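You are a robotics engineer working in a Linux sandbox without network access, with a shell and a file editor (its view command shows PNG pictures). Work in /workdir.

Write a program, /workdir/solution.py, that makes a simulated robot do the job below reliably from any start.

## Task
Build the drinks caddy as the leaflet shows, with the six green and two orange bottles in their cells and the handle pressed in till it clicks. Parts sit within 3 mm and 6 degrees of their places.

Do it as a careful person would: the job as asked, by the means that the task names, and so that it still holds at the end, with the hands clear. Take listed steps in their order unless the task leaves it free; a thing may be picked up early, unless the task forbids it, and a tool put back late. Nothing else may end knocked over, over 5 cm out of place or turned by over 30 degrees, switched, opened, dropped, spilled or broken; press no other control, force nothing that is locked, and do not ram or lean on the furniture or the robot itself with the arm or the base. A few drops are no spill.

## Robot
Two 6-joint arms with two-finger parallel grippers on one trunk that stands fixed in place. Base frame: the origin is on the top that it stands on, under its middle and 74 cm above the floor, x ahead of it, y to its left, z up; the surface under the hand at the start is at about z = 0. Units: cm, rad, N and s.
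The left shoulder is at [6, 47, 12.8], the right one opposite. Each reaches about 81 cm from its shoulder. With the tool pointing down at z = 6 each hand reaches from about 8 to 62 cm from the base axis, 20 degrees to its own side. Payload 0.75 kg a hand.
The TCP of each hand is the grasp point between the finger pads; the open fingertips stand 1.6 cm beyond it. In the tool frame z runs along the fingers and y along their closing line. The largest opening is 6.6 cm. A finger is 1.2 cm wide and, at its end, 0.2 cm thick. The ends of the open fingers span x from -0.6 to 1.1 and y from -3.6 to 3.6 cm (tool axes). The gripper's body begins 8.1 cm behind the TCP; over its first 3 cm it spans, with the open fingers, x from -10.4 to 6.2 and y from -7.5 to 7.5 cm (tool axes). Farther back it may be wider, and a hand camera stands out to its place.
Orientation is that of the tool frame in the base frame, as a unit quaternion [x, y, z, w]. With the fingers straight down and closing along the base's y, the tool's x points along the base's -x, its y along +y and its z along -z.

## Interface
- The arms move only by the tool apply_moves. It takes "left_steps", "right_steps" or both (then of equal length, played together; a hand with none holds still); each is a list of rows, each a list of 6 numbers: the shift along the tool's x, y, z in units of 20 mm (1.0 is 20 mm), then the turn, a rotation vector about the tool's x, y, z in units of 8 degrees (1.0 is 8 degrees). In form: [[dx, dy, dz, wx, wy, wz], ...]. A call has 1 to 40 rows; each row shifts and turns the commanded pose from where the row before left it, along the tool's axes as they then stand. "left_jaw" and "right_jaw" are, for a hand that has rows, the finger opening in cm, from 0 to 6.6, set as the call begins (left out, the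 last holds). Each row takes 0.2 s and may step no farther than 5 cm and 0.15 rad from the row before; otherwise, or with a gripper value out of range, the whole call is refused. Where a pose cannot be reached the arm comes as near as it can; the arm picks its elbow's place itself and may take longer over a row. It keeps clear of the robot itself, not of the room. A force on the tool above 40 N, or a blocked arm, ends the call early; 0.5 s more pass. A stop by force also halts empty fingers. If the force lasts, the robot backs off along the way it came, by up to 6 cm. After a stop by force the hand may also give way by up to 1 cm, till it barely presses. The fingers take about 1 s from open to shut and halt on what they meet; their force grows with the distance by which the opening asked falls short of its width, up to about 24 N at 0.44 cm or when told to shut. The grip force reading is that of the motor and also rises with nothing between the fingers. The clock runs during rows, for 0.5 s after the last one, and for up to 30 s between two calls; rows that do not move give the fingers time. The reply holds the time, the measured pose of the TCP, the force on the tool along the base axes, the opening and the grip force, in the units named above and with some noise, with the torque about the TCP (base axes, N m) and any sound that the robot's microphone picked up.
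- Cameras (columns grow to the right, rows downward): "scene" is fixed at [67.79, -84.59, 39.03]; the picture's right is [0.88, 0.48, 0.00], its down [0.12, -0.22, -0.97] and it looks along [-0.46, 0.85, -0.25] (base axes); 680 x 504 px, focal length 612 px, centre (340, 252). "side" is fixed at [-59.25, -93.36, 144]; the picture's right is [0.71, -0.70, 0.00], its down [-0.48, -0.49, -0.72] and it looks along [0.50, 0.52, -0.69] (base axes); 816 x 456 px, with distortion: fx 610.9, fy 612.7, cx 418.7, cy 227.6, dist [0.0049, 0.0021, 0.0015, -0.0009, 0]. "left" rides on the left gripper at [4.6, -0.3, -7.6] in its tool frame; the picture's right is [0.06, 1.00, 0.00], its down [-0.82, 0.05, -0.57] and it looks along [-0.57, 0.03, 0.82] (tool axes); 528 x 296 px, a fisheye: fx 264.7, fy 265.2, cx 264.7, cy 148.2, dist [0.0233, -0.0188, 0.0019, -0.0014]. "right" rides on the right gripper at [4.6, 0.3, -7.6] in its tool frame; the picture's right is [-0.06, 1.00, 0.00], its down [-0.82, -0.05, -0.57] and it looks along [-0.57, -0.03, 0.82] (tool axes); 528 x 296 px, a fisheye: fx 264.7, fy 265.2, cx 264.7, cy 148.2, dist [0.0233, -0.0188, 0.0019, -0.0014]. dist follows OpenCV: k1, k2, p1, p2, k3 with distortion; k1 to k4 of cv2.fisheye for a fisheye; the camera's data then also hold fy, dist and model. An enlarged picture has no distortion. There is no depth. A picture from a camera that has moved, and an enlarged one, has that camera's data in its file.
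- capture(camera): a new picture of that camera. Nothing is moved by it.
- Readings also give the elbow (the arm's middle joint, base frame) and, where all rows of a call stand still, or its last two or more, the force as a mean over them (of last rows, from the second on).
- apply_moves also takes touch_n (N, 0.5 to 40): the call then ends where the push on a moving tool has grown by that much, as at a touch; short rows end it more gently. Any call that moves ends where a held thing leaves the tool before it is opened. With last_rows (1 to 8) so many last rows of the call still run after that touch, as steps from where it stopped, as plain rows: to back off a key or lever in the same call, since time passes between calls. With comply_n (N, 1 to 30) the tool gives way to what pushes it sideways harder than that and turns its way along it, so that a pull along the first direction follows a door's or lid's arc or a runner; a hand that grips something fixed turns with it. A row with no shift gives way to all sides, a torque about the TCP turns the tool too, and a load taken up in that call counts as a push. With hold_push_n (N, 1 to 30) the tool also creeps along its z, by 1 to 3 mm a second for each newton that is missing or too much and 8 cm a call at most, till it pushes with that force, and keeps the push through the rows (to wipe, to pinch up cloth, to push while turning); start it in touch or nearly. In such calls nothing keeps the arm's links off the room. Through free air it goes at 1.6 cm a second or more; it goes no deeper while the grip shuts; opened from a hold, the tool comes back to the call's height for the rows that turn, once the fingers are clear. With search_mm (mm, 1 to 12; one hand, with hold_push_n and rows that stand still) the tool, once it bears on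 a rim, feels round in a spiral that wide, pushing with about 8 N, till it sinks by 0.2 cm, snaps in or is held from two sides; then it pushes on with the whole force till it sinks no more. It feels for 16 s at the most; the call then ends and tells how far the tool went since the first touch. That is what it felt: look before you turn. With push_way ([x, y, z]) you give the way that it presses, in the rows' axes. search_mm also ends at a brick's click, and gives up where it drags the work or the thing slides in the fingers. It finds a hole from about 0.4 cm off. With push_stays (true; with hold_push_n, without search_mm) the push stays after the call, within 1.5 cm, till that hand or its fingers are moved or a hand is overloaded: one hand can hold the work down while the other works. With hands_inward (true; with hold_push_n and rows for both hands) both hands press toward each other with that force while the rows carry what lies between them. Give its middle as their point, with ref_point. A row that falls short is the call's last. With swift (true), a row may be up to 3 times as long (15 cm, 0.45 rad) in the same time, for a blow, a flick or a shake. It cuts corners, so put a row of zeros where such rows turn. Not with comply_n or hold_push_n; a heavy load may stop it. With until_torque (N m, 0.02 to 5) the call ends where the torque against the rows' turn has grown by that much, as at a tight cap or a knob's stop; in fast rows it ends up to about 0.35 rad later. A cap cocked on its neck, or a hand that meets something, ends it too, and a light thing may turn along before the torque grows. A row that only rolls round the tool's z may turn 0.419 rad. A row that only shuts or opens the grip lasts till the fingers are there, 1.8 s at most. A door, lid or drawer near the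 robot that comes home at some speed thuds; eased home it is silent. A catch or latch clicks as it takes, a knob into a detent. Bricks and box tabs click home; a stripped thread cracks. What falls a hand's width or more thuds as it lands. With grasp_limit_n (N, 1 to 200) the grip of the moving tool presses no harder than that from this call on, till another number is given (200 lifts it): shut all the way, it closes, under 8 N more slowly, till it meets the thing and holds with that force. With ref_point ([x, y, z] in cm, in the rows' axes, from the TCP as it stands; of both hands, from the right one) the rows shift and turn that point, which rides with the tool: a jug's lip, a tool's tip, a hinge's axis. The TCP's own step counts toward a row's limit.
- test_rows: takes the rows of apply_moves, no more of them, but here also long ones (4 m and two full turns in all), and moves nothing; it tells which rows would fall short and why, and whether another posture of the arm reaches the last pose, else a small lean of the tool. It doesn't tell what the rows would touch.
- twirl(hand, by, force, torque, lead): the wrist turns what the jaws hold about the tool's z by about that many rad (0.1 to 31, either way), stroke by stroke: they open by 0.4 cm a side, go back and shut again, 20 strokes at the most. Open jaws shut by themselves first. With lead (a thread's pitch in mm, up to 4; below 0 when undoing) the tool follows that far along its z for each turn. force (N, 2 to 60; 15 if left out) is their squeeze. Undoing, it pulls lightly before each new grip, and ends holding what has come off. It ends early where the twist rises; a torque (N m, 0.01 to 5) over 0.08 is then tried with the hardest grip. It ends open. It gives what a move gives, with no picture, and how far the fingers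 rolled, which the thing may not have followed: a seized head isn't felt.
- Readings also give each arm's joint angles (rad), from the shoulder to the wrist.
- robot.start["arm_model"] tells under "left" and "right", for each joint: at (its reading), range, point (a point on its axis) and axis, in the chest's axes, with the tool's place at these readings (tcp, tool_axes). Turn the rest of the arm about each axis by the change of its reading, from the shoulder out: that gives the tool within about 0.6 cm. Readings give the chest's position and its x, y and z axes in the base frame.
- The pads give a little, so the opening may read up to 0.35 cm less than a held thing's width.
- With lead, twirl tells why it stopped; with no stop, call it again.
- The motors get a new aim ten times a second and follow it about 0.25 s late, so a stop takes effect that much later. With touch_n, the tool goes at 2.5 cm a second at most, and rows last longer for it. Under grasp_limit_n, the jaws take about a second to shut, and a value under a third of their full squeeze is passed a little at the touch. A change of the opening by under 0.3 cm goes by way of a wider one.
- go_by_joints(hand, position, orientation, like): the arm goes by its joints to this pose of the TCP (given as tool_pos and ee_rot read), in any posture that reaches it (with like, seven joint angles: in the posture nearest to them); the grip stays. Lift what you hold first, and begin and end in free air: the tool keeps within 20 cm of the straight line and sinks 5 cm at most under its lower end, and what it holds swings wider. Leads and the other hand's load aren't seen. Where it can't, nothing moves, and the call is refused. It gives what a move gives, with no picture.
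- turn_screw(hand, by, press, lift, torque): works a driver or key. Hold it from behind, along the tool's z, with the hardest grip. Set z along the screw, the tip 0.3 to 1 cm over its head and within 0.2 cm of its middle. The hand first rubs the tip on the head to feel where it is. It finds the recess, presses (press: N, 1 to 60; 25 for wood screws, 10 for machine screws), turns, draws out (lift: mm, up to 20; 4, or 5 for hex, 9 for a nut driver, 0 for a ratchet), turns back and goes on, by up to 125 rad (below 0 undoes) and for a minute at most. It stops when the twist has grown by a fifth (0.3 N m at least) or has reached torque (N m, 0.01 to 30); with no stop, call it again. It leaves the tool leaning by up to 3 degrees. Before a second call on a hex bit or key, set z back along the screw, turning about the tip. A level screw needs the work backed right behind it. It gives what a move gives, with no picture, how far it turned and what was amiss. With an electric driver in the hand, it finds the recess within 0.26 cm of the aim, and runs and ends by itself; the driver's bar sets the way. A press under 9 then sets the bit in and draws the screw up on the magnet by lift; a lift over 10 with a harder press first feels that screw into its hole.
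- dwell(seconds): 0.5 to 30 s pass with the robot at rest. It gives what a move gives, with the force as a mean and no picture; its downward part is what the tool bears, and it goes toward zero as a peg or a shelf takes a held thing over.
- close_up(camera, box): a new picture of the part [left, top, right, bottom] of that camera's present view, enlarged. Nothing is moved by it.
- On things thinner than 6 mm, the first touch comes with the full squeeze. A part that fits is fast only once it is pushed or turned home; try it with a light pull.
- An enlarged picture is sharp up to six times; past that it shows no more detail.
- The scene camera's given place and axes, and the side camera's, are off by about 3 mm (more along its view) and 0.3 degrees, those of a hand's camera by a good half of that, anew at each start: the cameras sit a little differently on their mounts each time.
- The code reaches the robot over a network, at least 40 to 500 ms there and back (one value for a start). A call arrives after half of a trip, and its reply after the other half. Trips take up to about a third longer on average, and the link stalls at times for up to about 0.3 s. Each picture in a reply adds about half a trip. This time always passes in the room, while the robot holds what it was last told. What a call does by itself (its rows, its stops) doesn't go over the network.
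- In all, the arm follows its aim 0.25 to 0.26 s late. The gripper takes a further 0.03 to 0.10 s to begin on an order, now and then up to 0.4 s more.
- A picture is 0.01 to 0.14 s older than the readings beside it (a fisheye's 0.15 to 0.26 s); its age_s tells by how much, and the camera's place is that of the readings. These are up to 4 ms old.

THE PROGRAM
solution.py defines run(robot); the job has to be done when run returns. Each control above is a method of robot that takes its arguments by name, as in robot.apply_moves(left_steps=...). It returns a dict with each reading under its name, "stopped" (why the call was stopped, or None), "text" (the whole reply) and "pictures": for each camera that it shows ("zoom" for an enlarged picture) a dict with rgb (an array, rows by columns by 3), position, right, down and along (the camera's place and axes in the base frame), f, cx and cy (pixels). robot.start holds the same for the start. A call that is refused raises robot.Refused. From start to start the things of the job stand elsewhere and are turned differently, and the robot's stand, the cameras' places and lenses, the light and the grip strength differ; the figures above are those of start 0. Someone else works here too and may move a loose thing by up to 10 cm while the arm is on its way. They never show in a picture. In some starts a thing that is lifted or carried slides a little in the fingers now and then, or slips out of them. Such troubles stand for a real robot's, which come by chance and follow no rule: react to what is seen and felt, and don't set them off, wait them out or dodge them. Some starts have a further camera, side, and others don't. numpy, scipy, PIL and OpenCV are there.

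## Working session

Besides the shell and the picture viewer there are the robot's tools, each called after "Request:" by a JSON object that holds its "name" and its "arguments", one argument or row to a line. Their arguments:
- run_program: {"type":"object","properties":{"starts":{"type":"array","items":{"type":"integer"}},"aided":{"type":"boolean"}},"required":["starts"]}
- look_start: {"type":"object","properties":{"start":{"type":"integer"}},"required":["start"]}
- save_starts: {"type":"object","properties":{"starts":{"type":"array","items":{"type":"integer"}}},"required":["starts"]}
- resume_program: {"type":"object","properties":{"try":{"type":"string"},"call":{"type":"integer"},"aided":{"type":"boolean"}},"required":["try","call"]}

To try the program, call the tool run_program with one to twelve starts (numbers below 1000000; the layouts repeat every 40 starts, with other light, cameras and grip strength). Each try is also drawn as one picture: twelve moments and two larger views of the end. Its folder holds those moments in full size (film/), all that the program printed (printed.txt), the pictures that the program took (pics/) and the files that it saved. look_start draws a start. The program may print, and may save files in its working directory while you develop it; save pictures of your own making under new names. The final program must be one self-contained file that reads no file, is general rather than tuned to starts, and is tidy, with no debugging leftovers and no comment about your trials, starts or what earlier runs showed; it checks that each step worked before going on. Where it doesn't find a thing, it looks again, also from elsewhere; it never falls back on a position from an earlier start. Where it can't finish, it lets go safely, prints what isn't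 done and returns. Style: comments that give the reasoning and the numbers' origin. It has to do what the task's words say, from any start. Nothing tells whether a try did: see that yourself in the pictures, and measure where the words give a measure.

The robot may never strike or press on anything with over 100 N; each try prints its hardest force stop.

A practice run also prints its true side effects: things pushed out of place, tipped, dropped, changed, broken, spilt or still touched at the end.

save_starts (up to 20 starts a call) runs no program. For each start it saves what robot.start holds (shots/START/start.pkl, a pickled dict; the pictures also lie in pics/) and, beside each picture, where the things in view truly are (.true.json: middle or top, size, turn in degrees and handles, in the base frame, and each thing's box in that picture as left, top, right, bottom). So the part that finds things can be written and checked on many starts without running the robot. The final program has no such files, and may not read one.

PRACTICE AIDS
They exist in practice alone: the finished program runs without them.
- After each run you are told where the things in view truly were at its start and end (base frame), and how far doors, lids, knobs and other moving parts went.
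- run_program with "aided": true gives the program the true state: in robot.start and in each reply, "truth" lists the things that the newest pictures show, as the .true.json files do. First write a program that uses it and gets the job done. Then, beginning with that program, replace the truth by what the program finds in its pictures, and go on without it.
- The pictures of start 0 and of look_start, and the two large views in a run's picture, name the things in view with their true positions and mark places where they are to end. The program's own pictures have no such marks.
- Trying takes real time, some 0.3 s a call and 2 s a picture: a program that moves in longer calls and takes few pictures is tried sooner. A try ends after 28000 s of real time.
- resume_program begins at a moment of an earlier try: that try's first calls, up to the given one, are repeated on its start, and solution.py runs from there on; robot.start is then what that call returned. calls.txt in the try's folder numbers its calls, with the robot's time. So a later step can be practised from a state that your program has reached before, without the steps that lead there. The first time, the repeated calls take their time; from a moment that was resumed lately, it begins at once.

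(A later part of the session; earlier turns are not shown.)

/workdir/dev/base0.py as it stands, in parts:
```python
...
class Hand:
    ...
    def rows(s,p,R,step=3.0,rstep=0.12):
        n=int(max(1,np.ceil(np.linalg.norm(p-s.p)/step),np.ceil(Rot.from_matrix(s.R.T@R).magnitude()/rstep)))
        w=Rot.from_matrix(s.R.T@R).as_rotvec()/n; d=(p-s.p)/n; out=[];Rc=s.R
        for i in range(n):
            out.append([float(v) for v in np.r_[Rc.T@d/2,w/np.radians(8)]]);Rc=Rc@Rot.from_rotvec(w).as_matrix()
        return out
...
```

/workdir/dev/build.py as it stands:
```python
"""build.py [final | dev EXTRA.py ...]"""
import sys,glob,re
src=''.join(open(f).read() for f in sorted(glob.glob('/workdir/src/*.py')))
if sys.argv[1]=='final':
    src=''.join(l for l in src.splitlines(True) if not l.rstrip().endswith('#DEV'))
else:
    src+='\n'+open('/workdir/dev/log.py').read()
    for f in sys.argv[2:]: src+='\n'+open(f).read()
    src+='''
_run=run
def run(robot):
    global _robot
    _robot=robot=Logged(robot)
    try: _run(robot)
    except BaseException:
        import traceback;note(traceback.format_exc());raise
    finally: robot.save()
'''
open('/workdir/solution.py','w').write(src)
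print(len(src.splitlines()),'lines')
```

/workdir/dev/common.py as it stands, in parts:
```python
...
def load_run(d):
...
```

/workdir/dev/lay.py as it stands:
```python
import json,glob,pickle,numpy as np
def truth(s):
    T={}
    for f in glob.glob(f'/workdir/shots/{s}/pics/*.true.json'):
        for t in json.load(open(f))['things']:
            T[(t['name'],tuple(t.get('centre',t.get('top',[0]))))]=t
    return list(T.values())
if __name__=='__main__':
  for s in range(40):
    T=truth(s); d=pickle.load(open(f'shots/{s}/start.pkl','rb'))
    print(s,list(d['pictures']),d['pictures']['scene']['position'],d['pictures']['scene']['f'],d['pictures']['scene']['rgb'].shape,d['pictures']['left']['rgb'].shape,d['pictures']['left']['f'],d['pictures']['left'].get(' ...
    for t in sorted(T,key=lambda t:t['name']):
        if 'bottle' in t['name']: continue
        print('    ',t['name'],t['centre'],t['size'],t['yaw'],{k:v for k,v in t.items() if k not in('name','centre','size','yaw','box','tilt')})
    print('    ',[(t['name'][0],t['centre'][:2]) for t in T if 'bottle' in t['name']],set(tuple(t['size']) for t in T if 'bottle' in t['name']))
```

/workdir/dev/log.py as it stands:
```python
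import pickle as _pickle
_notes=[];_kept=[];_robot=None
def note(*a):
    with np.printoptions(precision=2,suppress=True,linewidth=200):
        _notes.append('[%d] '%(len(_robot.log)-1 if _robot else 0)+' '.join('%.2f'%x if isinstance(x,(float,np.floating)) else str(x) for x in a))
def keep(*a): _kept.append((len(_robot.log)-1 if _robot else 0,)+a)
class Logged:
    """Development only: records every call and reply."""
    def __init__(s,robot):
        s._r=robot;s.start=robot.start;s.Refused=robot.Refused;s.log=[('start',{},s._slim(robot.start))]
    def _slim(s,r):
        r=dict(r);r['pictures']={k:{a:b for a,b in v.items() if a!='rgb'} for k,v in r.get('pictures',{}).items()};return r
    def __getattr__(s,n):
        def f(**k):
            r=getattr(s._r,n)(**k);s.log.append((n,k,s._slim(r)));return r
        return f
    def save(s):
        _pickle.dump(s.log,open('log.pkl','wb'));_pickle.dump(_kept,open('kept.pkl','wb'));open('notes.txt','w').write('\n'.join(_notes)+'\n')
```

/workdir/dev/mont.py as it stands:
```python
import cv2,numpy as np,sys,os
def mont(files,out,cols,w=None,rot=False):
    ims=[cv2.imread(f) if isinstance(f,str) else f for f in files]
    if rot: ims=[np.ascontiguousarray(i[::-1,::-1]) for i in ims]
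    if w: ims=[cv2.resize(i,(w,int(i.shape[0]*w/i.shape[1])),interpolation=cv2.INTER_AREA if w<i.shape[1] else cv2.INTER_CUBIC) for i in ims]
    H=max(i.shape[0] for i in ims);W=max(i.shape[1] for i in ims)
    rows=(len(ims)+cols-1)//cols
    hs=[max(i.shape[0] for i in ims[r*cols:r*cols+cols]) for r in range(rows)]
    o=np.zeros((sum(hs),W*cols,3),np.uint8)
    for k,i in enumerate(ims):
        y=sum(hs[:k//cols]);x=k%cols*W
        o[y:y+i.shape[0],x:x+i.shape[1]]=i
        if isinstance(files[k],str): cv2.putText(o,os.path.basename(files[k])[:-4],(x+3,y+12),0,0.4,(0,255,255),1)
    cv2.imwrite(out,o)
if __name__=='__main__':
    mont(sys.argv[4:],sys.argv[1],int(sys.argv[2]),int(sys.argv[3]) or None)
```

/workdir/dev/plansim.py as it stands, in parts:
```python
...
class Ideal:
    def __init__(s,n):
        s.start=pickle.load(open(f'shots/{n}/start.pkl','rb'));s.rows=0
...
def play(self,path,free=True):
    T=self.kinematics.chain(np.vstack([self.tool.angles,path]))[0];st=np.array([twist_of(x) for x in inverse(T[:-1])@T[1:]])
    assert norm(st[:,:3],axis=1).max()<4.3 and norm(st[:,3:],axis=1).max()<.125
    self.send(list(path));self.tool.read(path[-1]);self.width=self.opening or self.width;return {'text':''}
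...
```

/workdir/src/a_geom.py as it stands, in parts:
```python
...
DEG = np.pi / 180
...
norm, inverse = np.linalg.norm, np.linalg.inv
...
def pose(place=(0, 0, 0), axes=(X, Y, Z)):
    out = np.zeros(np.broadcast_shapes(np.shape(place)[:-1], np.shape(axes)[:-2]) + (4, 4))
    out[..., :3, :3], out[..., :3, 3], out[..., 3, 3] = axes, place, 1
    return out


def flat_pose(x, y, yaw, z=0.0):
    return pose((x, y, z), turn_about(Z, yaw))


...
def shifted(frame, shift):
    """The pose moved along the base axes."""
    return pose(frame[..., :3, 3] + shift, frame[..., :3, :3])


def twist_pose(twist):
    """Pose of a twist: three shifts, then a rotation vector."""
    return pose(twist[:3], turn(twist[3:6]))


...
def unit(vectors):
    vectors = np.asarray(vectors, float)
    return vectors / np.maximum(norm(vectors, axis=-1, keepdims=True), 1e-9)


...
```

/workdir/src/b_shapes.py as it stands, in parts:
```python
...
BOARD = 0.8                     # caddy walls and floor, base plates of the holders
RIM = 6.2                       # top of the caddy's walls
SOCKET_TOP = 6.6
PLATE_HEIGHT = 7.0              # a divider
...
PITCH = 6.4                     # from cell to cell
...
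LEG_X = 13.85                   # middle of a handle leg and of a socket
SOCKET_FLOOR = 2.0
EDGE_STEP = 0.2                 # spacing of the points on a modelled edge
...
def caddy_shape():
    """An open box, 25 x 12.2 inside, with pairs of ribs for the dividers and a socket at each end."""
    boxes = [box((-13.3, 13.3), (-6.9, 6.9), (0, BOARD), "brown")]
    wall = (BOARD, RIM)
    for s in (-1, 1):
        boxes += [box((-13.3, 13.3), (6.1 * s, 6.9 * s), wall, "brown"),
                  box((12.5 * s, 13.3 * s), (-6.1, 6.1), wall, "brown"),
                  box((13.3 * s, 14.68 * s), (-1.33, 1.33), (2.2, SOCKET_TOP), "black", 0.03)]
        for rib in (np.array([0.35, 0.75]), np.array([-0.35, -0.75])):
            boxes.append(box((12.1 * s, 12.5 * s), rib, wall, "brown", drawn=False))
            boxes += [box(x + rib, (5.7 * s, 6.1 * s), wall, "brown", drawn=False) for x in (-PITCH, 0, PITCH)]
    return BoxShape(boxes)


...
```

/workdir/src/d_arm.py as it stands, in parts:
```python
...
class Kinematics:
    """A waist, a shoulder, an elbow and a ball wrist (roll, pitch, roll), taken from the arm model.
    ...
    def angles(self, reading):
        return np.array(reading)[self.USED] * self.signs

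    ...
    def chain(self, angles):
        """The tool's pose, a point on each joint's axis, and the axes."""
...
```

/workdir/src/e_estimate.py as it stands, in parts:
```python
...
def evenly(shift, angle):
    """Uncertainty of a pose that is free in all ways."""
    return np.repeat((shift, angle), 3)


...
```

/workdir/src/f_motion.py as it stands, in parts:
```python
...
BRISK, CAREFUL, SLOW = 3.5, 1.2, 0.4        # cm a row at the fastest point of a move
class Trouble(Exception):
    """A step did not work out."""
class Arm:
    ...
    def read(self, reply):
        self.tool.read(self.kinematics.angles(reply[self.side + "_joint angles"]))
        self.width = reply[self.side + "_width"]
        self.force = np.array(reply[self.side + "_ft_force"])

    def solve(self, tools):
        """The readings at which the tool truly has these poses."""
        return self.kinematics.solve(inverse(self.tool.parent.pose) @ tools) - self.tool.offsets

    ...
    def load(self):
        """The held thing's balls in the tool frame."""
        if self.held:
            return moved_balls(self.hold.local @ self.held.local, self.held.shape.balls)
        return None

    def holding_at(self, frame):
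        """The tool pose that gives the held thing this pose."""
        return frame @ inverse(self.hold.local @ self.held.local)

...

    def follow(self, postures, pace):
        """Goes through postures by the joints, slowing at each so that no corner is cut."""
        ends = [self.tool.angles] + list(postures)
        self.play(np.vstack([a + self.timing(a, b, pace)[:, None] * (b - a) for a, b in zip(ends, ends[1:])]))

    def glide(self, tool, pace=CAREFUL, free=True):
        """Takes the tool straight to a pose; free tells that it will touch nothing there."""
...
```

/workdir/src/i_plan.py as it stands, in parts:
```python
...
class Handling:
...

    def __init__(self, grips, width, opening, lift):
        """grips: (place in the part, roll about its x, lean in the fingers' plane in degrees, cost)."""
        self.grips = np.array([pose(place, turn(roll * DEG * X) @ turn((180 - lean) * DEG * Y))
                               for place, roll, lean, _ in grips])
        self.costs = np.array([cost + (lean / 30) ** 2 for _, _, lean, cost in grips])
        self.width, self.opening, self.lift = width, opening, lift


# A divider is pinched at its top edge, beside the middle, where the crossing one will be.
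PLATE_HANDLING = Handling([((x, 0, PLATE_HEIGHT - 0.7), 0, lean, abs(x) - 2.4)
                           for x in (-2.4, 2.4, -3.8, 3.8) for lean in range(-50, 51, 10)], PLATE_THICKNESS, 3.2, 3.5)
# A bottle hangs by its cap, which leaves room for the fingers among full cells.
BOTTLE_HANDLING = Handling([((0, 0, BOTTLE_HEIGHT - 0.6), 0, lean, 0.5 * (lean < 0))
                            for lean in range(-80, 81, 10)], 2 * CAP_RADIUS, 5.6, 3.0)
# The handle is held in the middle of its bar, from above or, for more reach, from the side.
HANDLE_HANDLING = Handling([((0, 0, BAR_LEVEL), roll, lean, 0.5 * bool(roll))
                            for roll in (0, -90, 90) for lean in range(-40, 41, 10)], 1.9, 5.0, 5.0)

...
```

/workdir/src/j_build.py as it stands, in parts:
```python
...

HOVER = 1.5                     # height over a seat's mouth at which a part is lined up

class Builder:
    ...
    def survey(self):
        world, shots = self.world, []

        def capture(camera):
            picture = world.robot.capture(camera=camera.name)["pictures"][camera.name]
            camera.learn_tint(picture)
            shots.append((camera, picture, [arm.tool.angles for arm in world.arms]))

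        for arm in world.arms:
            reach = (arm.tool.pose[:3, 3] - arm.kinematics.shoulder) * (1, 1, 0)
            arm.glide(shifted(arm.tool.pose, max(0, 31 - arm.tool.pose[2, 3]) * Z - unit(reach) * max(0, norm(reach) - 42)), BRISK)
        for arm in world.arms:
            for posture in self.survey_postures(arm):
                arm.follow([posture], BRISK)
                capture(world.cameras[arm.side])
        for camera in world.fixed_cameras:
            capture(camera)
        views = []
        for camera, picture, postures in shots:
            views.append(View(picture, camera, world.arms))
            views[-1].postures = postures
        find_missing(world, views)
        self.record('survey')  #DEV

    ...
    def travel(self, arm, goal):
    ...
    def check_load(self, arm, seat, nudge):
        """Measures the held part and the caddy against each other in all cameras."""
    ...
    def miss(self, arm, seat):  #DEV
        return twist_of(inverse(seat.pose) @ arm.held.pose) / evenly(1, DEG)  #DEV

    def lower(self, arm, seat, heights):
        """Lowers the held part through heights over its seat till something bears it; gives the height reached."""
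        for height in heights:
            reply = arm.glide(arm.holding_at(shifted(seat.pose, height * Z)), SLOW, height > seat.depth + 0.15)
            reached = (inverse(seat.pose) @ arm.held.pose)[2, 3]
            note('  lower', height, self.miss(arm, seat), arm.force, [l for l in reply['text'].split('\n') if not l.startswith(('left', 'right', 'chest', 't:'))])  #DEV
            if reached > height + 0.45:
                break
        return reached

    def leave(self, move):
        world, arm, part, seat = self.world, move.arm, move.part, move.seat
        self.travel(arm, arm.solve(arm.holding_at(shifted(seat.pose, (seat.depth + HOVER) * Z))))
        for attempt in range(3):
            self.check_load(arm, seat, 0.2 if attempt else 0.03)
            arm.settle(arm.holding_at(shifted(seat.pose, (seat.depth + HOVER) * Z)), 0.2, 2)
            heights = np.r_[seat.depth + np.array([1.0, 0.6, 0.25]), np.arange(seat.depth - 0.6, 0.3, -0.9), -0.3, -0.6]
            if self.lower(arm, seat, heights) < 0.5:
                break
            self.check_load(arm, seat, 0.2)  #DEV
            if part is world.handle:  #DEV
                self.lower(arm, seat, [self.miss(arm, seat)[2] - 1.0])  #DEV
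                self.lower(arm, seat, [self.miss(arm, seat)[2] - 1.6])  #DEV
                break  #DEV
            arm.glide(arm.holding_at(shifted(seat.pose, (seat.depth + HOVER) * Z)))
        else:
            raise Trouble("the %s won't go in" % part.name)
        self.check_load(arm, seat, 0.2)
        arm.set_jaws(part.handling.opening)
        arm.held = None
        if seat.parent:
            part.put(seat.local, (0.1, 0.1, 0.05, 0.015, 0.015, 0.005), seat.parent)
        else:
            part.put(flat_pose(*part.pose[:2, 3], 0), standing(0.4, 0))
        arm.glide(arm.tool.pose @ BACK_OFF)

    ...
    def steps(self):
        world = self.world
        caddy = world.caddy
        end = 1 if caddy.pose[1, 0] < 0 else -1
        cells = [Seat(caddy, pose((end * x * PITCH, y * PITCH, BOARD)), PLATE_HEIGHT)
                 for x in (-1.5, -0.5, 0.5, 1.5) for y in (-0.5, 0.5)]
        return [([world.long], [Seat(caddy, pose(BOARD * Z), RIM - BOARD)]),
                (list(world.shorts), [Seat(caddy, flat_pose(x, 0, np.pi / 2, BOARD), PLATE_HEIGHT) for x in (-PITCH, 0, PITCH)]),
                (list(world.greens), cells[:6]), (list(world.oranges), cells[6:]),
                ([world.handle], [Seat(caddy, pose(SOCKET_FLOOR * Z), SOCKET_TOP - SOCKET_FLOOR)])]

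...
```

```bash
cd /workdir
cat > dev/jl.py <<'E'
"""joint commands against readings for a run"""
from common import *
def joint_log(d,side):
    L=load_run(d);S=L[0][2];K=Kinematics(S['arm_model'][side],np.array(S['chest position']))
    q=K.angles(S[side+'_joint angles']);C=K.chain(q)[0];out=[]
    for i,(n,a,r) in enumerate(L):
        if side+'_joint angles' not in r: continue
        q=K.angles(r[side+'_joint angles']);rows=[]
        for row in a.get(side+'_steps',[]):
            C=C@twist_pose(np.array(row)*evenly(2,8*DEG));rows.append(K.solve(C))
        out.append(dict(i=i,t=r['t'],q=q,rows=np.array(rows),c=K.solve(C),F=np.array(r[side+'_ft_force']),M=np.array(r[side+'_torque']),w=r[side+'_width']))
        if r.get('stopped'): C=K.chain(q)[0]
    return K,out
if __name__=='__main__':
    K,J=joint_log(sys.argv[1],sys.argv[2]);a,b=map(int,sys.argv[3:5])
    f=lambda v:' '.join('%5.0f'%x for x in np.clip(v*1000,-999,999))
    for p,j in zip(J,J[1:]):
        if a<=j['i']<=b: print('%3d %6.1f %2d |dc'%(j['i'],j['t'],len(j['rows'])),f(j['c']-p['c']),'|dq',f(j['q']-p['q']),'|c-q',f(j['c']-j['q']))
E
python3 dev/jl.py runs/011_start0 left 29 142; python3 - <<'E'
import sys;sys.path.insert(0,'/workdir/dev')
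from lay import truth
for t in truth(0):
    if 'bottle' not in t['name']: print(t['name'],t['centre'],t['size'])
E
```

```text
 29   59.6  0 |dc     0     0     0     0     0     0 |dq     0    -2     2     0     0     0 |c-q   -31    15    -5    12     2   -28
 30   61.0  0 |dc     0     0     0     0     0     0 |dq     0     0     0     0     0     0 |c-q   -31    15    -5    12     2   -28
 31   66.8 25 |dc   -88   999  -331    55  -757   999 |dq  -113   999  -335    56  -749   999 |c-q    -6     1    -2    12    -6     0
 36   70.0  5 |dc    54   -36    90   -14   -89    34 |dq    47   -19    84   -14   -93    38 |c-q     1   -16     4    12    -3    -4
 37   71.7  5 |dc     3    51    43    11   -79    -6 |dq     5    33    33     1   -73     2 |c-q    -1     3    14    21    -8   -12
 38   72.7  2 |dc    -9   -18     8     3    -5    -2 |dq     0     0    11     7    -7    -2 |c-q   -10   -16    11    17    -6   -12
 39   73.8  2 |dc    -1    -1   -15    -6     5    -1 |dq    -2     0     0     0    -3     0 |c-q    -9   -17    -4    12     2   -13
 40   76.0  6 |dc     0     0     0     0     0     0 |dq     0    -2     0     0     1    -2 |c-q    -9   -15    -4    12     1   -11
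 41   77.9  6 |dc     2   -42   -64     1   101     2 |dq     0   -37   -55     0    95     0 |c-q    -6   -19   -13    13     7    -9
 42   85.9 33 |dc  -913   -37   -26     6   101  -999 |dq  -916   -61   -43    27   110  -999 |c-q    -4     5     4    -8    -3    -0
 47   89.3  5 |dc    14   -11     4   -24    -6    19 |dq     4     0     9   -21   -11    10 |c-q     7    -6    -0   -11     3     9
 48   90.6  3 |dc     1   -17    -0    -8     6     3 |dq     1    -8     0   -11     5     5 |c-q     7   -15    -1    -9     4     8
 49   92.0  4 |dc     1    25    18     7   -20     0 |dq     0     5     5     5    -8     0 |c-q     8     5    12    -7    -8     8
 50   93.5  4 |dc     1     3    14    -8   -16     1 |dq     2     7    14    -7   -16     5 |c-q     7     1    12    -8    -8     3
 51   94.8  3 |dc    -4   -11    10     9   -14    -5 |dq     2     0    10     6   -12    -3 |c-q     1   -10    12    -5   -11     1
 52   96.4  5 |dc    -5    18    20    -8   -27     1 |dq    -4     1    25     0   -35    -2 |c-q     0     8     7   -13    -3     4
 53   98.2  5 |dc     8     8    20     0   -27     2 |dq     0     6    17     0   -35     0 |c-q     8     9    10   -13     5     5
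 54  100.0  6 |dc     0     8    19     0   -27    -0 |dq     0    10    16    -4   -30     0 |c-q     8     8    13    -9     8     5
 55  101.9  6 |dc     0     9    18     7   -27    -0 |dq     0    -3    14     2   -19     0 |c-q     8    20    16    -4     0     4
 60  105.9  8 |dc    34  -182    78   -86   -96    64 |dq    39  -152    96   -80   -96    61 |c-q     3   -10    -2    -9     0     7
 65  108.9  3 |dc     4    17   -11    -9    -6    13 |dq     0     0     0    -6    -3    14 |c-q     7     7   -13   -12    -3     6
 66  110.2  3 |dc     2     1    28    -2   -18    -0 |dq     2     0     7     0   -14     0 |c-q     7     8     8   -15    -7     6
 67  111.6  4 |dc    -0     6    13    -2   -15     3 |dq     1     9    17    -8   -20     6 |c-q     6     5     4    -9    -3     3
 68  112.7  2 |dc    -2   -13     7     8   -10    -5 |dq     4     0     2     5    -3    -2 |c-q     0    -8     9    -6    -9    -0
 69  114.3  5 |dc    -7    22    21    -9   -29     5 |dq    -5     5    23     0   -33    -4 |c-q    -2     9     7   -15    -6     9
 70  116.2  6 |dc     8     9    19    -1   -28     3 |dq     0    10    22     0   -35     2 |c-q     6     8     4   -16     1    10
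 71  117.9  5 |dc     0    10    18    -1   -28     3 |dq     1     9    18    -2   -26     2 |c-q     5     9     4   -15    -1    11
 72  119.5  5 |dc    -2    11    17    -1   -28     3 |dq     0    10    17    -2   -30     2 |c-q     4    10     4   -15     2    12
 73  121.2  5 |dc     0    12    16    -2   -28     3 |dq     0     9    16    -1   -24     1 |c-q     4    13     4   -15    -2    14
 74  123.0  6 |dc     0    12    15    -2   -28     3 |dq     0    16    14    -2   -28     2 |c-q     4     9     5   -15    -2    15
 75  124.5  4 |dc     0     9    10    -1   -18     2 |dq     0     7     7     0   -14     0 |c-q     5    11     8   -16    -6    17
 76  126.0  4 |dc     0     4     5    -1    -9     1 |dq     0     2     2     0    -2     0 |c-q     5    14    10   -17   -13    18
 81  129.9  6 |dc     0    -0     0     0    -0     0 |dq     0     1     5    -2    -7     2 |c-q     5    13     5   -15    -6    16
 82  132.1  8 |dc     9  -118   -61    16   144   -20 |dq     9   -90   -56     7   143     0 |c-q     4   -16    -0    -6    -5    -4
 83  140.9  0 |dc     0     0     0     0     0     0 |dq     2    -2    -3     0     0     0 |c-q     2   -14     3    -6    -5    -4
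 84  147.3 27 |dc   999  -290   421  -269   231   999 |dq   999  -307   422  -291   230   999 |c-q    -7     3     2    16    -4   -15
 89  150.3  4 |dc   -37    39    32    27   -76    -6 |dq   -26    40    31    21   -78     2 |c-q   -18     2     3    22    -2   -23
 90  152.0  5 |dc   -36    41    57   -27  -101    11 |dq   -44    40    56   -21   -98     3 |c-q   -10     3     4    16    -6   -14
 91  153.1  2 |dc    15    -3    -2     7    -3     0 |dq     2     0     2     3    -9     0 |c-q     3     0    -0    20     1   -14
 92  155.3  6 |dc     0     0     0     0     0     0 |dq     0     0     0     2     0    -2 |c-q     3     0    -0    18     1   -12
 93  157.2  6 |dc    -9   -84   -76    25   124   -58 |dq     0   -68   -65    17   123   -41 |c-q    -6   -15   -11    26     2   -29
 94  166.8 40 |dc  -999   469  -843   687   223  -999 |dq  -999   442  -846   719   226  -999 |c-q     5    12    -8    -7    -1    -1
 95  168.3  4 |dc     1    57    25    20   -46  -130 |dq     4    61    19    21   -50  -128 |c-q     1     8    -3    -8     2    -3
100  171.9  6 |dc   -23     8   -30   -30    18    10 |dq   -17    12   -23   -26    19    -3 |c-q    -4     4    -9   -12     2    10
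101  173.3  4 |dc     9   -12    32     4   -21     0 |dq    -2    -2    18     0   -17     0 |c-q     7    -6     4    -8    -2    10
102  174.8  4 |dc     2    16    12     3   -12    -2 |dq     3     2    15     0   -14     0 |c-q     7     9     1    -6    -0     8
103  176.0  3 |dc     0     3     7     3   -10    -7 |dq     4     7     2     0    -9     0 |c-q     3     5     6    -3    -1     1
104  177.7  5 |dc    -9     4    22     3   -24   -11 |dq     0     3    23     7   -21   -16 |c-q    -6     6     5    -7    -4     7
105  179.3  5 |dc     0     7    20    -2   -25   -10 |dq    -2    13    14     0   -21    -8 |c-q    -4    -0    11    -9    -8     5
106  181.0  5 |dc     4     4    19     7   -25   -10 |dq     0     0    26     5   -30   -11 |c-q     0     4     5    -6    -3     5
107  182.7  5 |dc     0    12    18    -0   -25   -10 |dq     0    12    18     2   -22    -7 |c-q     0     4     5    -9    -6     2
108  184.4  5 |dc     0     9    17     5   -24   -10 |dq     0     5    15     2   -23    -9 |c-q     0     8     7    -5    -7     1
109  186.2  6 |dc     0    10    16     5   -24   -10 |dq     0    10    19     3   -31   -12 |c-q     1     8     4    -4    -0     3
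110  187.9  5 |dc     0    11    15     4   -24   -10 |dq     0    11    13     6   -21    -9 |c-q     1     7     6    -6    -3     2
111  189.9  7 |dc     0    16    20     6   -34   -15 |dq     0    12    21     7   -34   -19 |c-q     1    12     5    -7    -3     6
112  191.4  4 |dc     0     4     4    -6    -8    -2 |dq     0     0     0     1     0     0 |c-q     1    16     9   -14   -10     3
117  195.3  6 |dc    -0     0     0     0     0    -0 |dq     0    11     1    -8    -1     0 |c-q     1     5     8    -6    -9     3
118  197.6  8 |dc   -42   -75   -94   -23   149    19 |dq   -37   -51   -83   -21   141    19 |c-q    -4   -20    -3    -8    -2     4
119  206.9 40 |dc   999  -614   372  -630   -72   999 |dq   999  -628   373  -655   -75   999 |c-q   -11    -5    -4    17     1    -9
120  210.8 16 |dc   284   261   145   -73    41   460 |dq   270   246   150   -75    37   461 |c-q     3    10    -9    19     5   -10
125  213.8  4 |dc   -19    38    31     5   -65    -6 |dq    -3    47    16     4   -54     2 |c-q   -14     1     5    20    -6   -18
126  215.5  5 |dc   -35    32    63   -24   -99    13 |dq   -37    28    70   -20  -102     3 |c-q   -12     5    -1    16    -2    -9
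127  217.8  6 |dc     0    -0     0    -0    -0     0 |dq     0     2     0    -3    -1     5 |c-q   -12     3    -1    19    -1   -14
128  219.6  6 |dc     2   -78   -73    21   112   -48 |dq     0   -60   -61    21   111   -40 |c-q   -10   -15   -14    18    -0   -22
129  229.1 40 |dc  -999    38  -378   697   173  -999 |dq  -999    16  -397   721   180  -999 |c-q    14     7     6    -6    -7     2
130  230.8  5 |dc     5    99    61    37   -98  -227 |dq    13    98    67    40  -101  -227 |c-q     6     8    -0    -9    -3     2
135  233.8  3 |dc   -15   -21     4   -15    -6    -4 |dq    -6    -2     0   -14    -4    -5 |c-q    -3   -10     4   -10    -5     4
136  235.2  4 |dc     4    25    14    10   -15    -5 |dq     0     5    14     5   -15    -2 |c-q     1     9     4    -5    -6     1
137  236.5  3 |dc     0     4    10    -0   -12    -6 |dq     0     2    17     4   -18    -7 |c-q     1    11    -3    -9     0     2
138  237.8  3 |dc     0     4     5    -5    -8    -4 |dq     0     3     7     0    -9    -5 |c-q     1    13    -5   -14     1     3
139  239.4  5 |dc     0     9    16     9   -23   -10 |dq     0    11    11     0   -20    -5 |c-q     1    11    -0    -5    -1    -2
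140  241.1  5 |dc     0     9    19     4   -26   -12 |dq     0    14    15     5   -25   -14 |c-q     1     6     4    -6    -2    -0
141  242.8  5 |dc     0    10    18     4   -26   -12 |dq    -5     5    13     7   -17    -9 |c-q     6    12     9    -9   -11    -3
142  244.9  7 |dc     4    11    17     5   -26   -12 |dq    -7     7    24     0   -28   -16 |c-q    17    16     2    -4    -9     1
drinks caddy [30.8, 13.7, 3.5] [29.4, 13.8, 7.0]
long divider [51.1, 46.9, 4.3] [24.9, 0.6, 7.0]
short divider [33.1, 46.4, 4.3] [12.1, 0.6, 7.0]
short divider [39.1, 46.6, 4.3] [12.1, 0.6, 7.0]
short divider [45.1, 46.7, 4.3] [12.1, 0.6, 7.0]
caddy handle [52.8, 9.1, 11.2] [28.7, 2.0, 20.7]
handle holder [52.8, 9.1, 2.0] [33.0, 7.0, 4.0]
divider holder [42.1, 46.7, 1.3] [14.0, 22.0, 2.6]
```

```bash
cd /workdir && cat > dev/jfit.py <<'E'
from jl import *
from scipy.optimize import least_squares
for side in('left','right'):
    K,J=joint_log(sys.argv[1],side)
    M=[j for j in J if len(j['rows'])];C=K.chain(np.array([j['c'] for j in M]))[0];Q=np.array([j['q'] for j in M]);C0=K.chain(J[0]['q'])[0]
    def res(x): return (K.solve(C0@twist_pose(x[:6])@inverse(C0)@C)-Q-x[6:]*[0,1,1,0,1,0]).ravel()
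    r=least_squares(res,np.zeros(12),loss='soft_l1',f_scale=.01)
    print(side,len(M),r.x[:3],r.x[3:6]*1000,r.x[6:]*1000,Rotation.from_matrix((C0@twist_pose(r.x[:6]))[:3,:3]).as_quat()*1000)
    print(res(np.zeros(12)).reshape(-1,6).std(0)*1000,res(r.x).reshape(-1,6).std(0)*1000)
for s in range(0,40,4):
    d=pickle.load(open(f'shots/{s}/start.pkl','rb'));print(d['left_ee_rot'],d['right_ee_rot'],d['left_tool_pos'],d['right_tool_pos'])
E
python3 dev/jfit.py runs/011_start0
```

```text
left 129 [ 0.03  0.09 -0.92] [ 14.6  -16.46  -1.55] [1774.19   -8.27   -5.41    0.      1.83    0.  ] [   2.27 1000.     -1.4    -0.16]
[ 9.72  9.7   7.18 11.29  5.2  10.3 ] [6.29 9.22 6.95 4.42 5.03 4.95]
right 11 [ 0.02 -0.19 -0.9 ] [-14.26 -12.07   5.91] [3462.07   -8.54  -12.83   -0.      6.84    0.  ] [  -2.62 1000.     -0.19   -1.15]
[21.54 10.25  6.12 12.03  5.56 18.04] [5.61 8.7  6.27 2.69 3.72 4.02]
[0.002, 1.0, 0.006, -0.008] [-0.004, 1.0, -0.008, -0.006] [36.32, 20.67, 22.85] [32.4, -13.85, 22.79]
[0.002, 1.0, 0.008, -0.007] [-0.003, 1.0, -0.01, -0.007] [31.19, 16.64, 27.16] [34.27, -7.93, 22.66]
[0.002, 1.0, 0.005, -0.01] [-0.004, 1.0, -0.01, -0.008] [38.27, 32.65, 27.77] [34.48, -6.53, 22.63]
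[0.003, 1.0, 0.009, -0.007] [0.003, 1.0, 0.01, -0.01] [34.33, 8.17, 22.69] [29.73, -74.45, 21.7]
[0.0, 1.0, 0.002, -0.009] [-0.002, 1.0, 0.0, -0.009] [40.62, 41.82, 26.47] [39.46, -47.06, 20.24]
[0.003, 1.0, 0.009, -0.007] [-0.003, 1.0, -0.009, -0.005] [31.93, 15.22, 26.51] [27.34, -8.9, 27.26]
[0.003, 1.0, 0.009, -0.007] [-0.001, 1.0, -0.001, -0.009] [33.35, 11.41, 22.61] [39.49, -47.08, 21.83]
[0.003, 1.0, 0.001, -0.011] [0.001, 1.0, -0.003, -0.007] [39.59, 46.93, 27.56] [29.63, -40.48, 28.32]
[0.003, 1.0, 0.009, -0.005] [-0.004, 1.0, -0.008, -0.007] [26.62, 11.34, 28.33] [33.36, -11.17, 22.74]
[0.002, 1.0, 0.007, -0.007] [-0.004, 1.0, -0.009, -0.004] [36.04, 21.15, 22.85] [27.7, -7.68, 26.84]
```

```bash
cd /workdir && python3 - <<'E'
import re
def sub(f,a,b,n=1):
    s=open('src/'+f).read();assert a in s,(f,a);open('src/'+f,'w').write(s.replace(a,b) if n==0 else s.replace(a,b,n))
open('dev/ed.py','w').write('''def sub(f,a,b,n=1):
    import glob
    f=glob.glob('/workdir/src/'+f+'*')[0];s=open(f).read();assert a in s,(f,a);open(f,'w').write(s.replace(a,b) if n==0 else s.replace(a,b,n))
def between(f,a,z,b):
    import glob
    f=glob.glob('/workdir/src/'+f+'*')[0];s=open(f).read();i=s.index(a);j=s.index(z,i) if z else len(s);open(f,'w').write(s[:i]+b+s[j:])
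''')
import sys;sys.path.insert(0,'dev')
from ed import *
sub('b','''RIM = 6.2                       # top of the caddy's walls
SOCKET_TOP = 6.6''','''FLOOR = 1.1                     # top of the caddy's floor, which stands on small feet
RIM = 6.6                       # top of the caddy's walls
SOCKET_TOP = 7.0''')
sub('b','SOCKET_FLOOR = 2.0','SOCKET_FLOOR = 2.9')
sub('b','''(-6.9, 6.9), (0, BOARD), "brown")]
    wall = (BOARD, RIM)''','''(-6.9, 6.9), (FLOOR - BOARD, FLOOR), "brown")]
    wall = (FLOOR, RIM)''')
sub('b','(2.2, SOCKET_TOP)','(2.6, SOCKET_TOP)')
sub('j','y * PITCH, BOARD)','y * PITCH, FLOOR)');sub('j','pose(BOARD * Z), RIM - BOARD','pose(FLOOR * Z), RIM - FLOOR')
sub('j','flat_pose(x, 0, np.pi / 2, BOARD), PLATE_HEIGHT','flat_pose(x, 0, np.pi / 2, FLOOR), RIM - FLOOR')
sub('j','HOVER = 1.5 ','HOVER = 2.8 ')
sub('i','''((x, 0, PLATE_HEIGHT - 0.7), 0, lean, abs(x) - 2.4)
                           for x in (-2.4, 2.4, -3.8, 3.8)''','''((x, 0, PLATE_HEIGHT - 1.5), 0, lean, abs(x) - 2.8)
                           for x in (-2.8, 2.8, -3.8, 3.8)''')
sub('f','''    def follow(self''','''    def begin(self, tool):
        """A first move, to a pose given outright: the rows count from the last pose commanded, which no reading tells."""
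        self.command = self.solve(tool)
        given = shifted(self.kinematics.chain(self.command)[0], self.kinematics.shoulder)
        self.read(self.robot.go_by_joints(hand=self.side, position=given[:3, 3].tolist(),
                                          orientation=Rotation.from_matrix(given[:3, :3]).as_quat().tolist(),
                                          like=self.robot.start[self.side + "_joint angles"]))

    def follow(self''')
sub('j','''arm.glide(shifted(arm.tool.pose, max(0, 31 - arm.tool.pose[2, 3]) * Z - unit(reach) * max(0, norm(reach) - 42)), BRISK)''','''arm.begin(shifted(arm.tool.pose, 3 * Z - 2 * unit(reach)))
            arm.glide(shifted(arm.tool.pose, max(0, 31 - arm.tool.pose[2, 3]) * Z - unit(reach) * max(0, norm(reach) - 44)), BRISK)''')
between('j','    def lower(self','        self.check_load(arm, seat, 0.2)\n        arm.set_jaws','''    def lower(self, arm, seat, height, sway=None, free=False):
        """Lowers the held part to a height over its seat, and tells whether it got there."""
        start = (inverse(seat.pose) @ arm.held.pose)[2, 3]
        if sway is None:
            reply = arm.glide(arm.holding_at(shifted(seat.pose, height * Z)), SLOW, free)
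        else:
            rows = np.arange(1, 13)
            places = np.c_[sway[0] * np.sin(rows * np.pi / 2), sway[1] * np.sin(rows * np.pi / 3), np.linspace(start, height, 13)[1:]]
            reply = arm.play(arm.solve(arm.holding_at(seat.pose @ pose(places))), free)
        note('  lower', height, self.miss(arm, seat), arm.force, [l for l in reply['text'].split('\\n') if not l.startswith(('left', 'right', 'chest', 't:'))])  #DEV
        return (inverse(seat.pose) @ arm.held.pose)[2, 3] < height + 0.5

    def leave(self, move):
        world, arm, part, seat = self.world, move.arm, move.part, move.seat
        self.travel(arm, arm.solve(arm.holding_at(shifted(seat.pose, (seat.depth + HOVER) * Z))))
        for attempt in range(3):
            self.check_load(arm, seat, 0.2 if attempt else 0.03)
            self.lower(arm, seat, seat.depth + HOVER - 0.6, free=True)
            self.lower(arm, seat, seat.depth + 0.9, free=True)
            self.check_load(arm, seat, 0.01)
            self.lower(arm, seat, seat.depth + 0.4, free=True)
            sway = part.handling.sway
            stages = [(h, sway) for h in np.arange(seat.depth - 0.1, min(seat.depth, RIM - FLOOR) - 0.7, -0.5)]
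            stages += [(h, None) for h in np.arange(stages[-1][0] - 1.0, 0.3, -1.0)] + [(-0.3, None)]
            if all(self.lower(arm, seat, *stage) for stage in stages):
                break
            self.check_load(arm, seat, 0.2)  #DEV
            if part is world.handle:  #DEV
                self.lower(arm, seat, self.miss(arm, seat)[2] - 1.0)  #DEV
                self.lower(arm, seat, self.miss(arm, seat)[2] - 1.6)  #DEV
                break  #DEV
            arm.glide(arm.holding_at(shifted(seat.pose, (seat.depth + HOVER) * Z)))
        else:
            raise Trouble("the %s won't go in" % part.name)
''')
sub('i','def __init__(self, grips, width, opening, lift):','def __init__(self, grips, width, opening, lift, sway):')
sub('i','self.width, self.opening, self.lift = width, opening, lift','self.width, self.opening, self.lift, self.sway = width, opening, lift, sway')
sub('i','3.2, 3.5)','3.2, 3.5, (0.08, 0.18))');sub('i','5.6, 3.0)','5.6, 3.0, (0.2, 0.2))');sub('i','1.9, 5.0, 5.0)','1.9, 5.0, 5.0, (0.15, 0.18))')
E
export OMP_NUM_THREADS=1; python3 dev/plansim.py 0 1 6 && python3 dev/build.py dev
```

```text
0 ok lL0:0 sL-10:1 sL-10:1 sL-10:1 gR50:4 gR40:3 gR40:2 gL10:0 gL20:0 gL40:2 oR30:1 oR20:1 hL40:2 | 611s cpu 17s gap 1.0 look -0.24
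1 ok lL0:0 sL-10:1 sL-10:1 sL-10:1 gR40:2 gR30:1 gR30:1 gR20:0 gR10:0 gL30:2 oR10:0 oR0:0 hR40:2 | 605s cpu 20s gap 0.8 look -0.17
6 ok lL0:0 sL-10:1 sL10:1 sL10:1 gR50:4 gR50:4 gL0:0 gL30:1 gL30:1 gL50:7 oR40:2 oR30:1 hL40:3 | 591s cpu 16s gap 1.0 look -0.13
1667 lines
```

Request:
{"name": "run_program", "arguments": {
  "starts": [0,1,6],
  "aided": true
}}

```text
start 0: the program ran to its end; ended at 427 s after 251 calls; force stops 0; side effects: dc bottle6 is still touched; picture: runs/012_start0/film.png
truly, at the start (base frame, cm): drinks caddy middle [30.8, 13.7, 3.5], turned 104.0 degrees; long divider middle [51.1, 46.9, 4.3], turned -89.0 degrees; short divider middle [33.1, 46.4, 4.3], turned -89.0 degrees; short divider middle [39.1, 46.6, 4.3], turned -89.0 degrees; short divider middle [45.1, 46.7, 4.3], turned -89.0 degrees; lime soda bottle middle [37.6, -11.5, 7.6], turned -11.0 degrees; lime soda bottle middle [29.2, -8.4, 7.6], turned 173.0 degrees; lime soda bottle middle [11.7, -6.9, 7.6], turned 118.0 degrees; orange soda bottle middle [55.5, -18.8, 7.6], turned -140.0 degrees; lime soda bottle middle [15.2, -23.4, 7.6], turned 94.0 degrees; lime soda bottle middle [18.4, -35.0, 7.6], turned 159.0 degrees; lime soda bottle middle [36.4, -22.3, 7.6], turned -81.0 degrees; orange soda bottle middle [35.7, -35.9, 7.6], turned 58.0 degrees; caddy handle middle [52.8, 9.1, 11.2], turned -80.0 degrees; handle holder middle [52.8, 9.1, 2.0], turned -80.0 degrees; divider holder middle [42.1, 46.7, 1.3], turned -89.0 degrees
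truly, at the end (base frame, cm): drinks caddy middle [30.8, 13.8, 3.5], turned 104.0 degrees; long divider middle [30.8, 13.7, 4.6], turned -76.0 degrees; short divider middle [32.3, 7.6, 4.6], turned -166.0 degrees; short divider middle [29.2, 20.0, 4.6], turned -166.0 degrees; short divider middle [30.7, 13.8, 4.6], turned -166.0 degrees; lime soda bottle middle [37.6, -11.5, 7.6], turned -11.0 degrees; lime soda bottle middle [29.2, -8.4, 7.6], turned 173.0 degrees; lime soda bottle middle [11.7, -6.9, 7.6], turned 118.0 degrees; orange soda bottle middle [55.5, -18.8, 7.6], turned -140.0 degrees; lime soda bottle middle [15.2, -23.4, 7.6], turned 94.0 degrees; lime soda bottle middle [18.4, -35.0, 7.6], turned 159.0 degrees; lime soda bottle middle [26.8, 16.0, 18.6], turned -157.0 degrees; orange soda bottle middle [35.7, -35.9, 7.6], turned 58.0 degrees; caddy handle middle [52.8, 9.1, 11.2], turned -80.0 degrees; handle holder middle [52.8, 9.1, 2.0], turned -80.0 degrees; divider holder middle [41.7, 46.7, 1.3], turned -88.0 degrees
Not done: the green bottle won't go in

start 1: the program ran to its end; ended at 481 s after 260 calls; force stops 0; side effects: dc bottle2 is still touched; picture: runs/012_start1/film.png
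truly, at the start (base frame, cm): drinks caddy middle [28.2, 3.6, 3.5], turned -88.0 degrees; long divider middle [39.2, 34.0, 4.3], turned -97.0 degrees; short divider middle [21.3, 36.1, 4.3], turned -97.0 degrees; short divider middle [27.3, 35.4, 4.3], turned -97.0 degrees; short divider middle [33.3, 34.7, 4.3], turned -97.0 degrees; lime soda bottle middle [52.9, -23.2, 7.6], turned -171.0 degrees; lime soda bottle middle [5.0, -18.6, 7.6], turned -138.0 degrees; lime soda bottle middle [22.3, -39.7, 7.6], turned 178.0 degrees; orange soda bottle middle [42.8, -22.7, 7.6], turned 121.0 degrees; lime soda bottle middle [17.1, -16.5, 7.6], turned -101.0 degrees; lime soda bottle middle [37.1, -31.4, 7.6], turned -14.0 degrees; lime soda bottle middle [8.2, -31.7, 7.6], turned -168.0 degrees; orange soda bottle middle [28.5, -17.1, 7.6], turned 114.0 degrees; caddy handle middle [43.9, -0.3, 11.2], turned -96.0 degrees; handle holder middle [43.9, -0.3, 2.0], turned -96.0 degrees; divider holder middle [30.3, 35.1, 1.3], turned -97.0 degrees
truly, at the end (base frame, cm): drinks caddy middle [28.2, 3.6, 3.5], turned -88.0 degrees; long divider middle [28.2, 3.6, 4.6], turned -88.0 degrees; short divider middle [28.0, 10.0, 4.6], turned 2.0 degrees; short divider middle [28.2, 3.6, 4.6], turned -178.0 degrees; short divider middle [28.5, -2.8, 4.6], turned -178.0 degrees; lime soda bottle middle [52.9, -23.2, 7.6], turned -171.0 degrees; lime soda bottle middle [5.0, -18.6, 7.6], turned -138.0 degrees; lime soda bottle middle [24.7, 13.2, 19.0], turned -135.0 degrees; orange soda bottle middle [42.8, -22.7, 7.6], turned 121.0 degrees; lime soda bottle middle [17.1, -16.5, 7.6], turned -101.0 degrees; lime soda bottle middle [37.1, -31.4, 7.6], turned -14.0 degrees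; lime soda bottle middle [8.2, -31.7, 7.6], turned -168.0 degrees; orange soda bottle middle [28.5, -17.1, 7.6], turned 114.0 degrees; caddy handle middle [43.9, -0.3, 11.2], turned -96.0 degrees; divider holder middle [30.2, 35.1, 1.3], turned -97.0 degrees; handle holder middle [43.9, -0.3, 2.0], turned -96.0 degrees
Not done: the green bottle won't go in

start 6: the program ran to its end; ended at 559 s after 280 calls; force stops 0; side effects: dc bottle1 is still touched; picture: runs/012_start6/film.png
truly, at the start (base frame, cm): drinks caddy middle [37.9, 14.9, 3.5], turned -92.0 degrees; long divider middle [37.1, 51.5, 4.3], turned -63.0 degrees; short divider middle [21.1, 43.3, 4.3], turned -63.0 degrees; short divider middle [26.4, 46.1, 4.3], turned -63.0 degrees; short divider middle [31.8, 48.8, 4.3], turned -63.0 degrees; lime soda bottle middle [57.2, -10.2, 7.6], turned 129.0 degrees; lime soda bottle middle [12.7, -29.1, 7.6], turned 8.0 degrees; lime soda bottle middle [28.9, -10.0, 7.6], turned 56.0 degrees; orange soda bottle middle [33.4, -21.2, 7.6], turned -18.0 degrees; lime soda bottle middle [22.3, 22.0, 7.6], turned 161.0 degrees; lime soda bottle middle [37.8, -7.8, 7.6], turned -30.0 degrees; lime soda bottle middle [65.5, 11.1, 7.6], turned 5.0 degrees; orange soda bottle middle [15.3, -20.6, 7.6], turned 49.0 degrees; caddy handle middle [51.5, 12.0, 11.2], turned -90.0 degrees; handle holder middle [51.5, 12.0, 2.0], turned -90.0 degrees; divider holder middle [29.1, 47.4, 1.3], turned -63.0 degrees
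truly, at the end (base frame, cm): drinks caddy middle [37.9, 14.9, 3.5], turned -92.0 degrees; long divider middle [37.9, 14.9, 4.6], turned -92.0 degrees; short divider middle [37.7, 8.4, 4.6], turned 178.0 degrees; short divider middle [38.1, 21.2, 4.6], turned -2.0 degrees; short divider middle [37.9, 14.9, 4.6], turned -2.0 degrees; lime soda bottle middle [57.2, -10.2, 7.6], turned 129.0 degrees; lime soda bottle middle [41.0, 11.5, 19.2], turned -37.0 degrees; lime soda bottle middle [28.9, -10.0, 7.6], turned 56.0 degrees; orange soda bottle middle [33.4, -21.2, 7.6], turned -18.0 degrees; lime soda bottle middle [22.3, 22.0, 7.6], turned 161.0 degrees; lime soda bottle middle [37.8, -7.8, 7.6], turned -30.0 degrees; lime soda bottle middle [65.5, 11.1, 7.6], turned 5.0 degrees; orange soda bottle middle [15.3, -20.6, 7.6], turned 49.0 degrees; caddy handle middle [51.5, 12.0, 11.2], turned -90.0 degrees; caddy leaflet middle [63.8, 51.9, 13.3], turned -94.0 degrees; handle holder middle [51.5, 12.0, 2.0], turned -90.0 degrees
Not done: the green bottle won't go in
```

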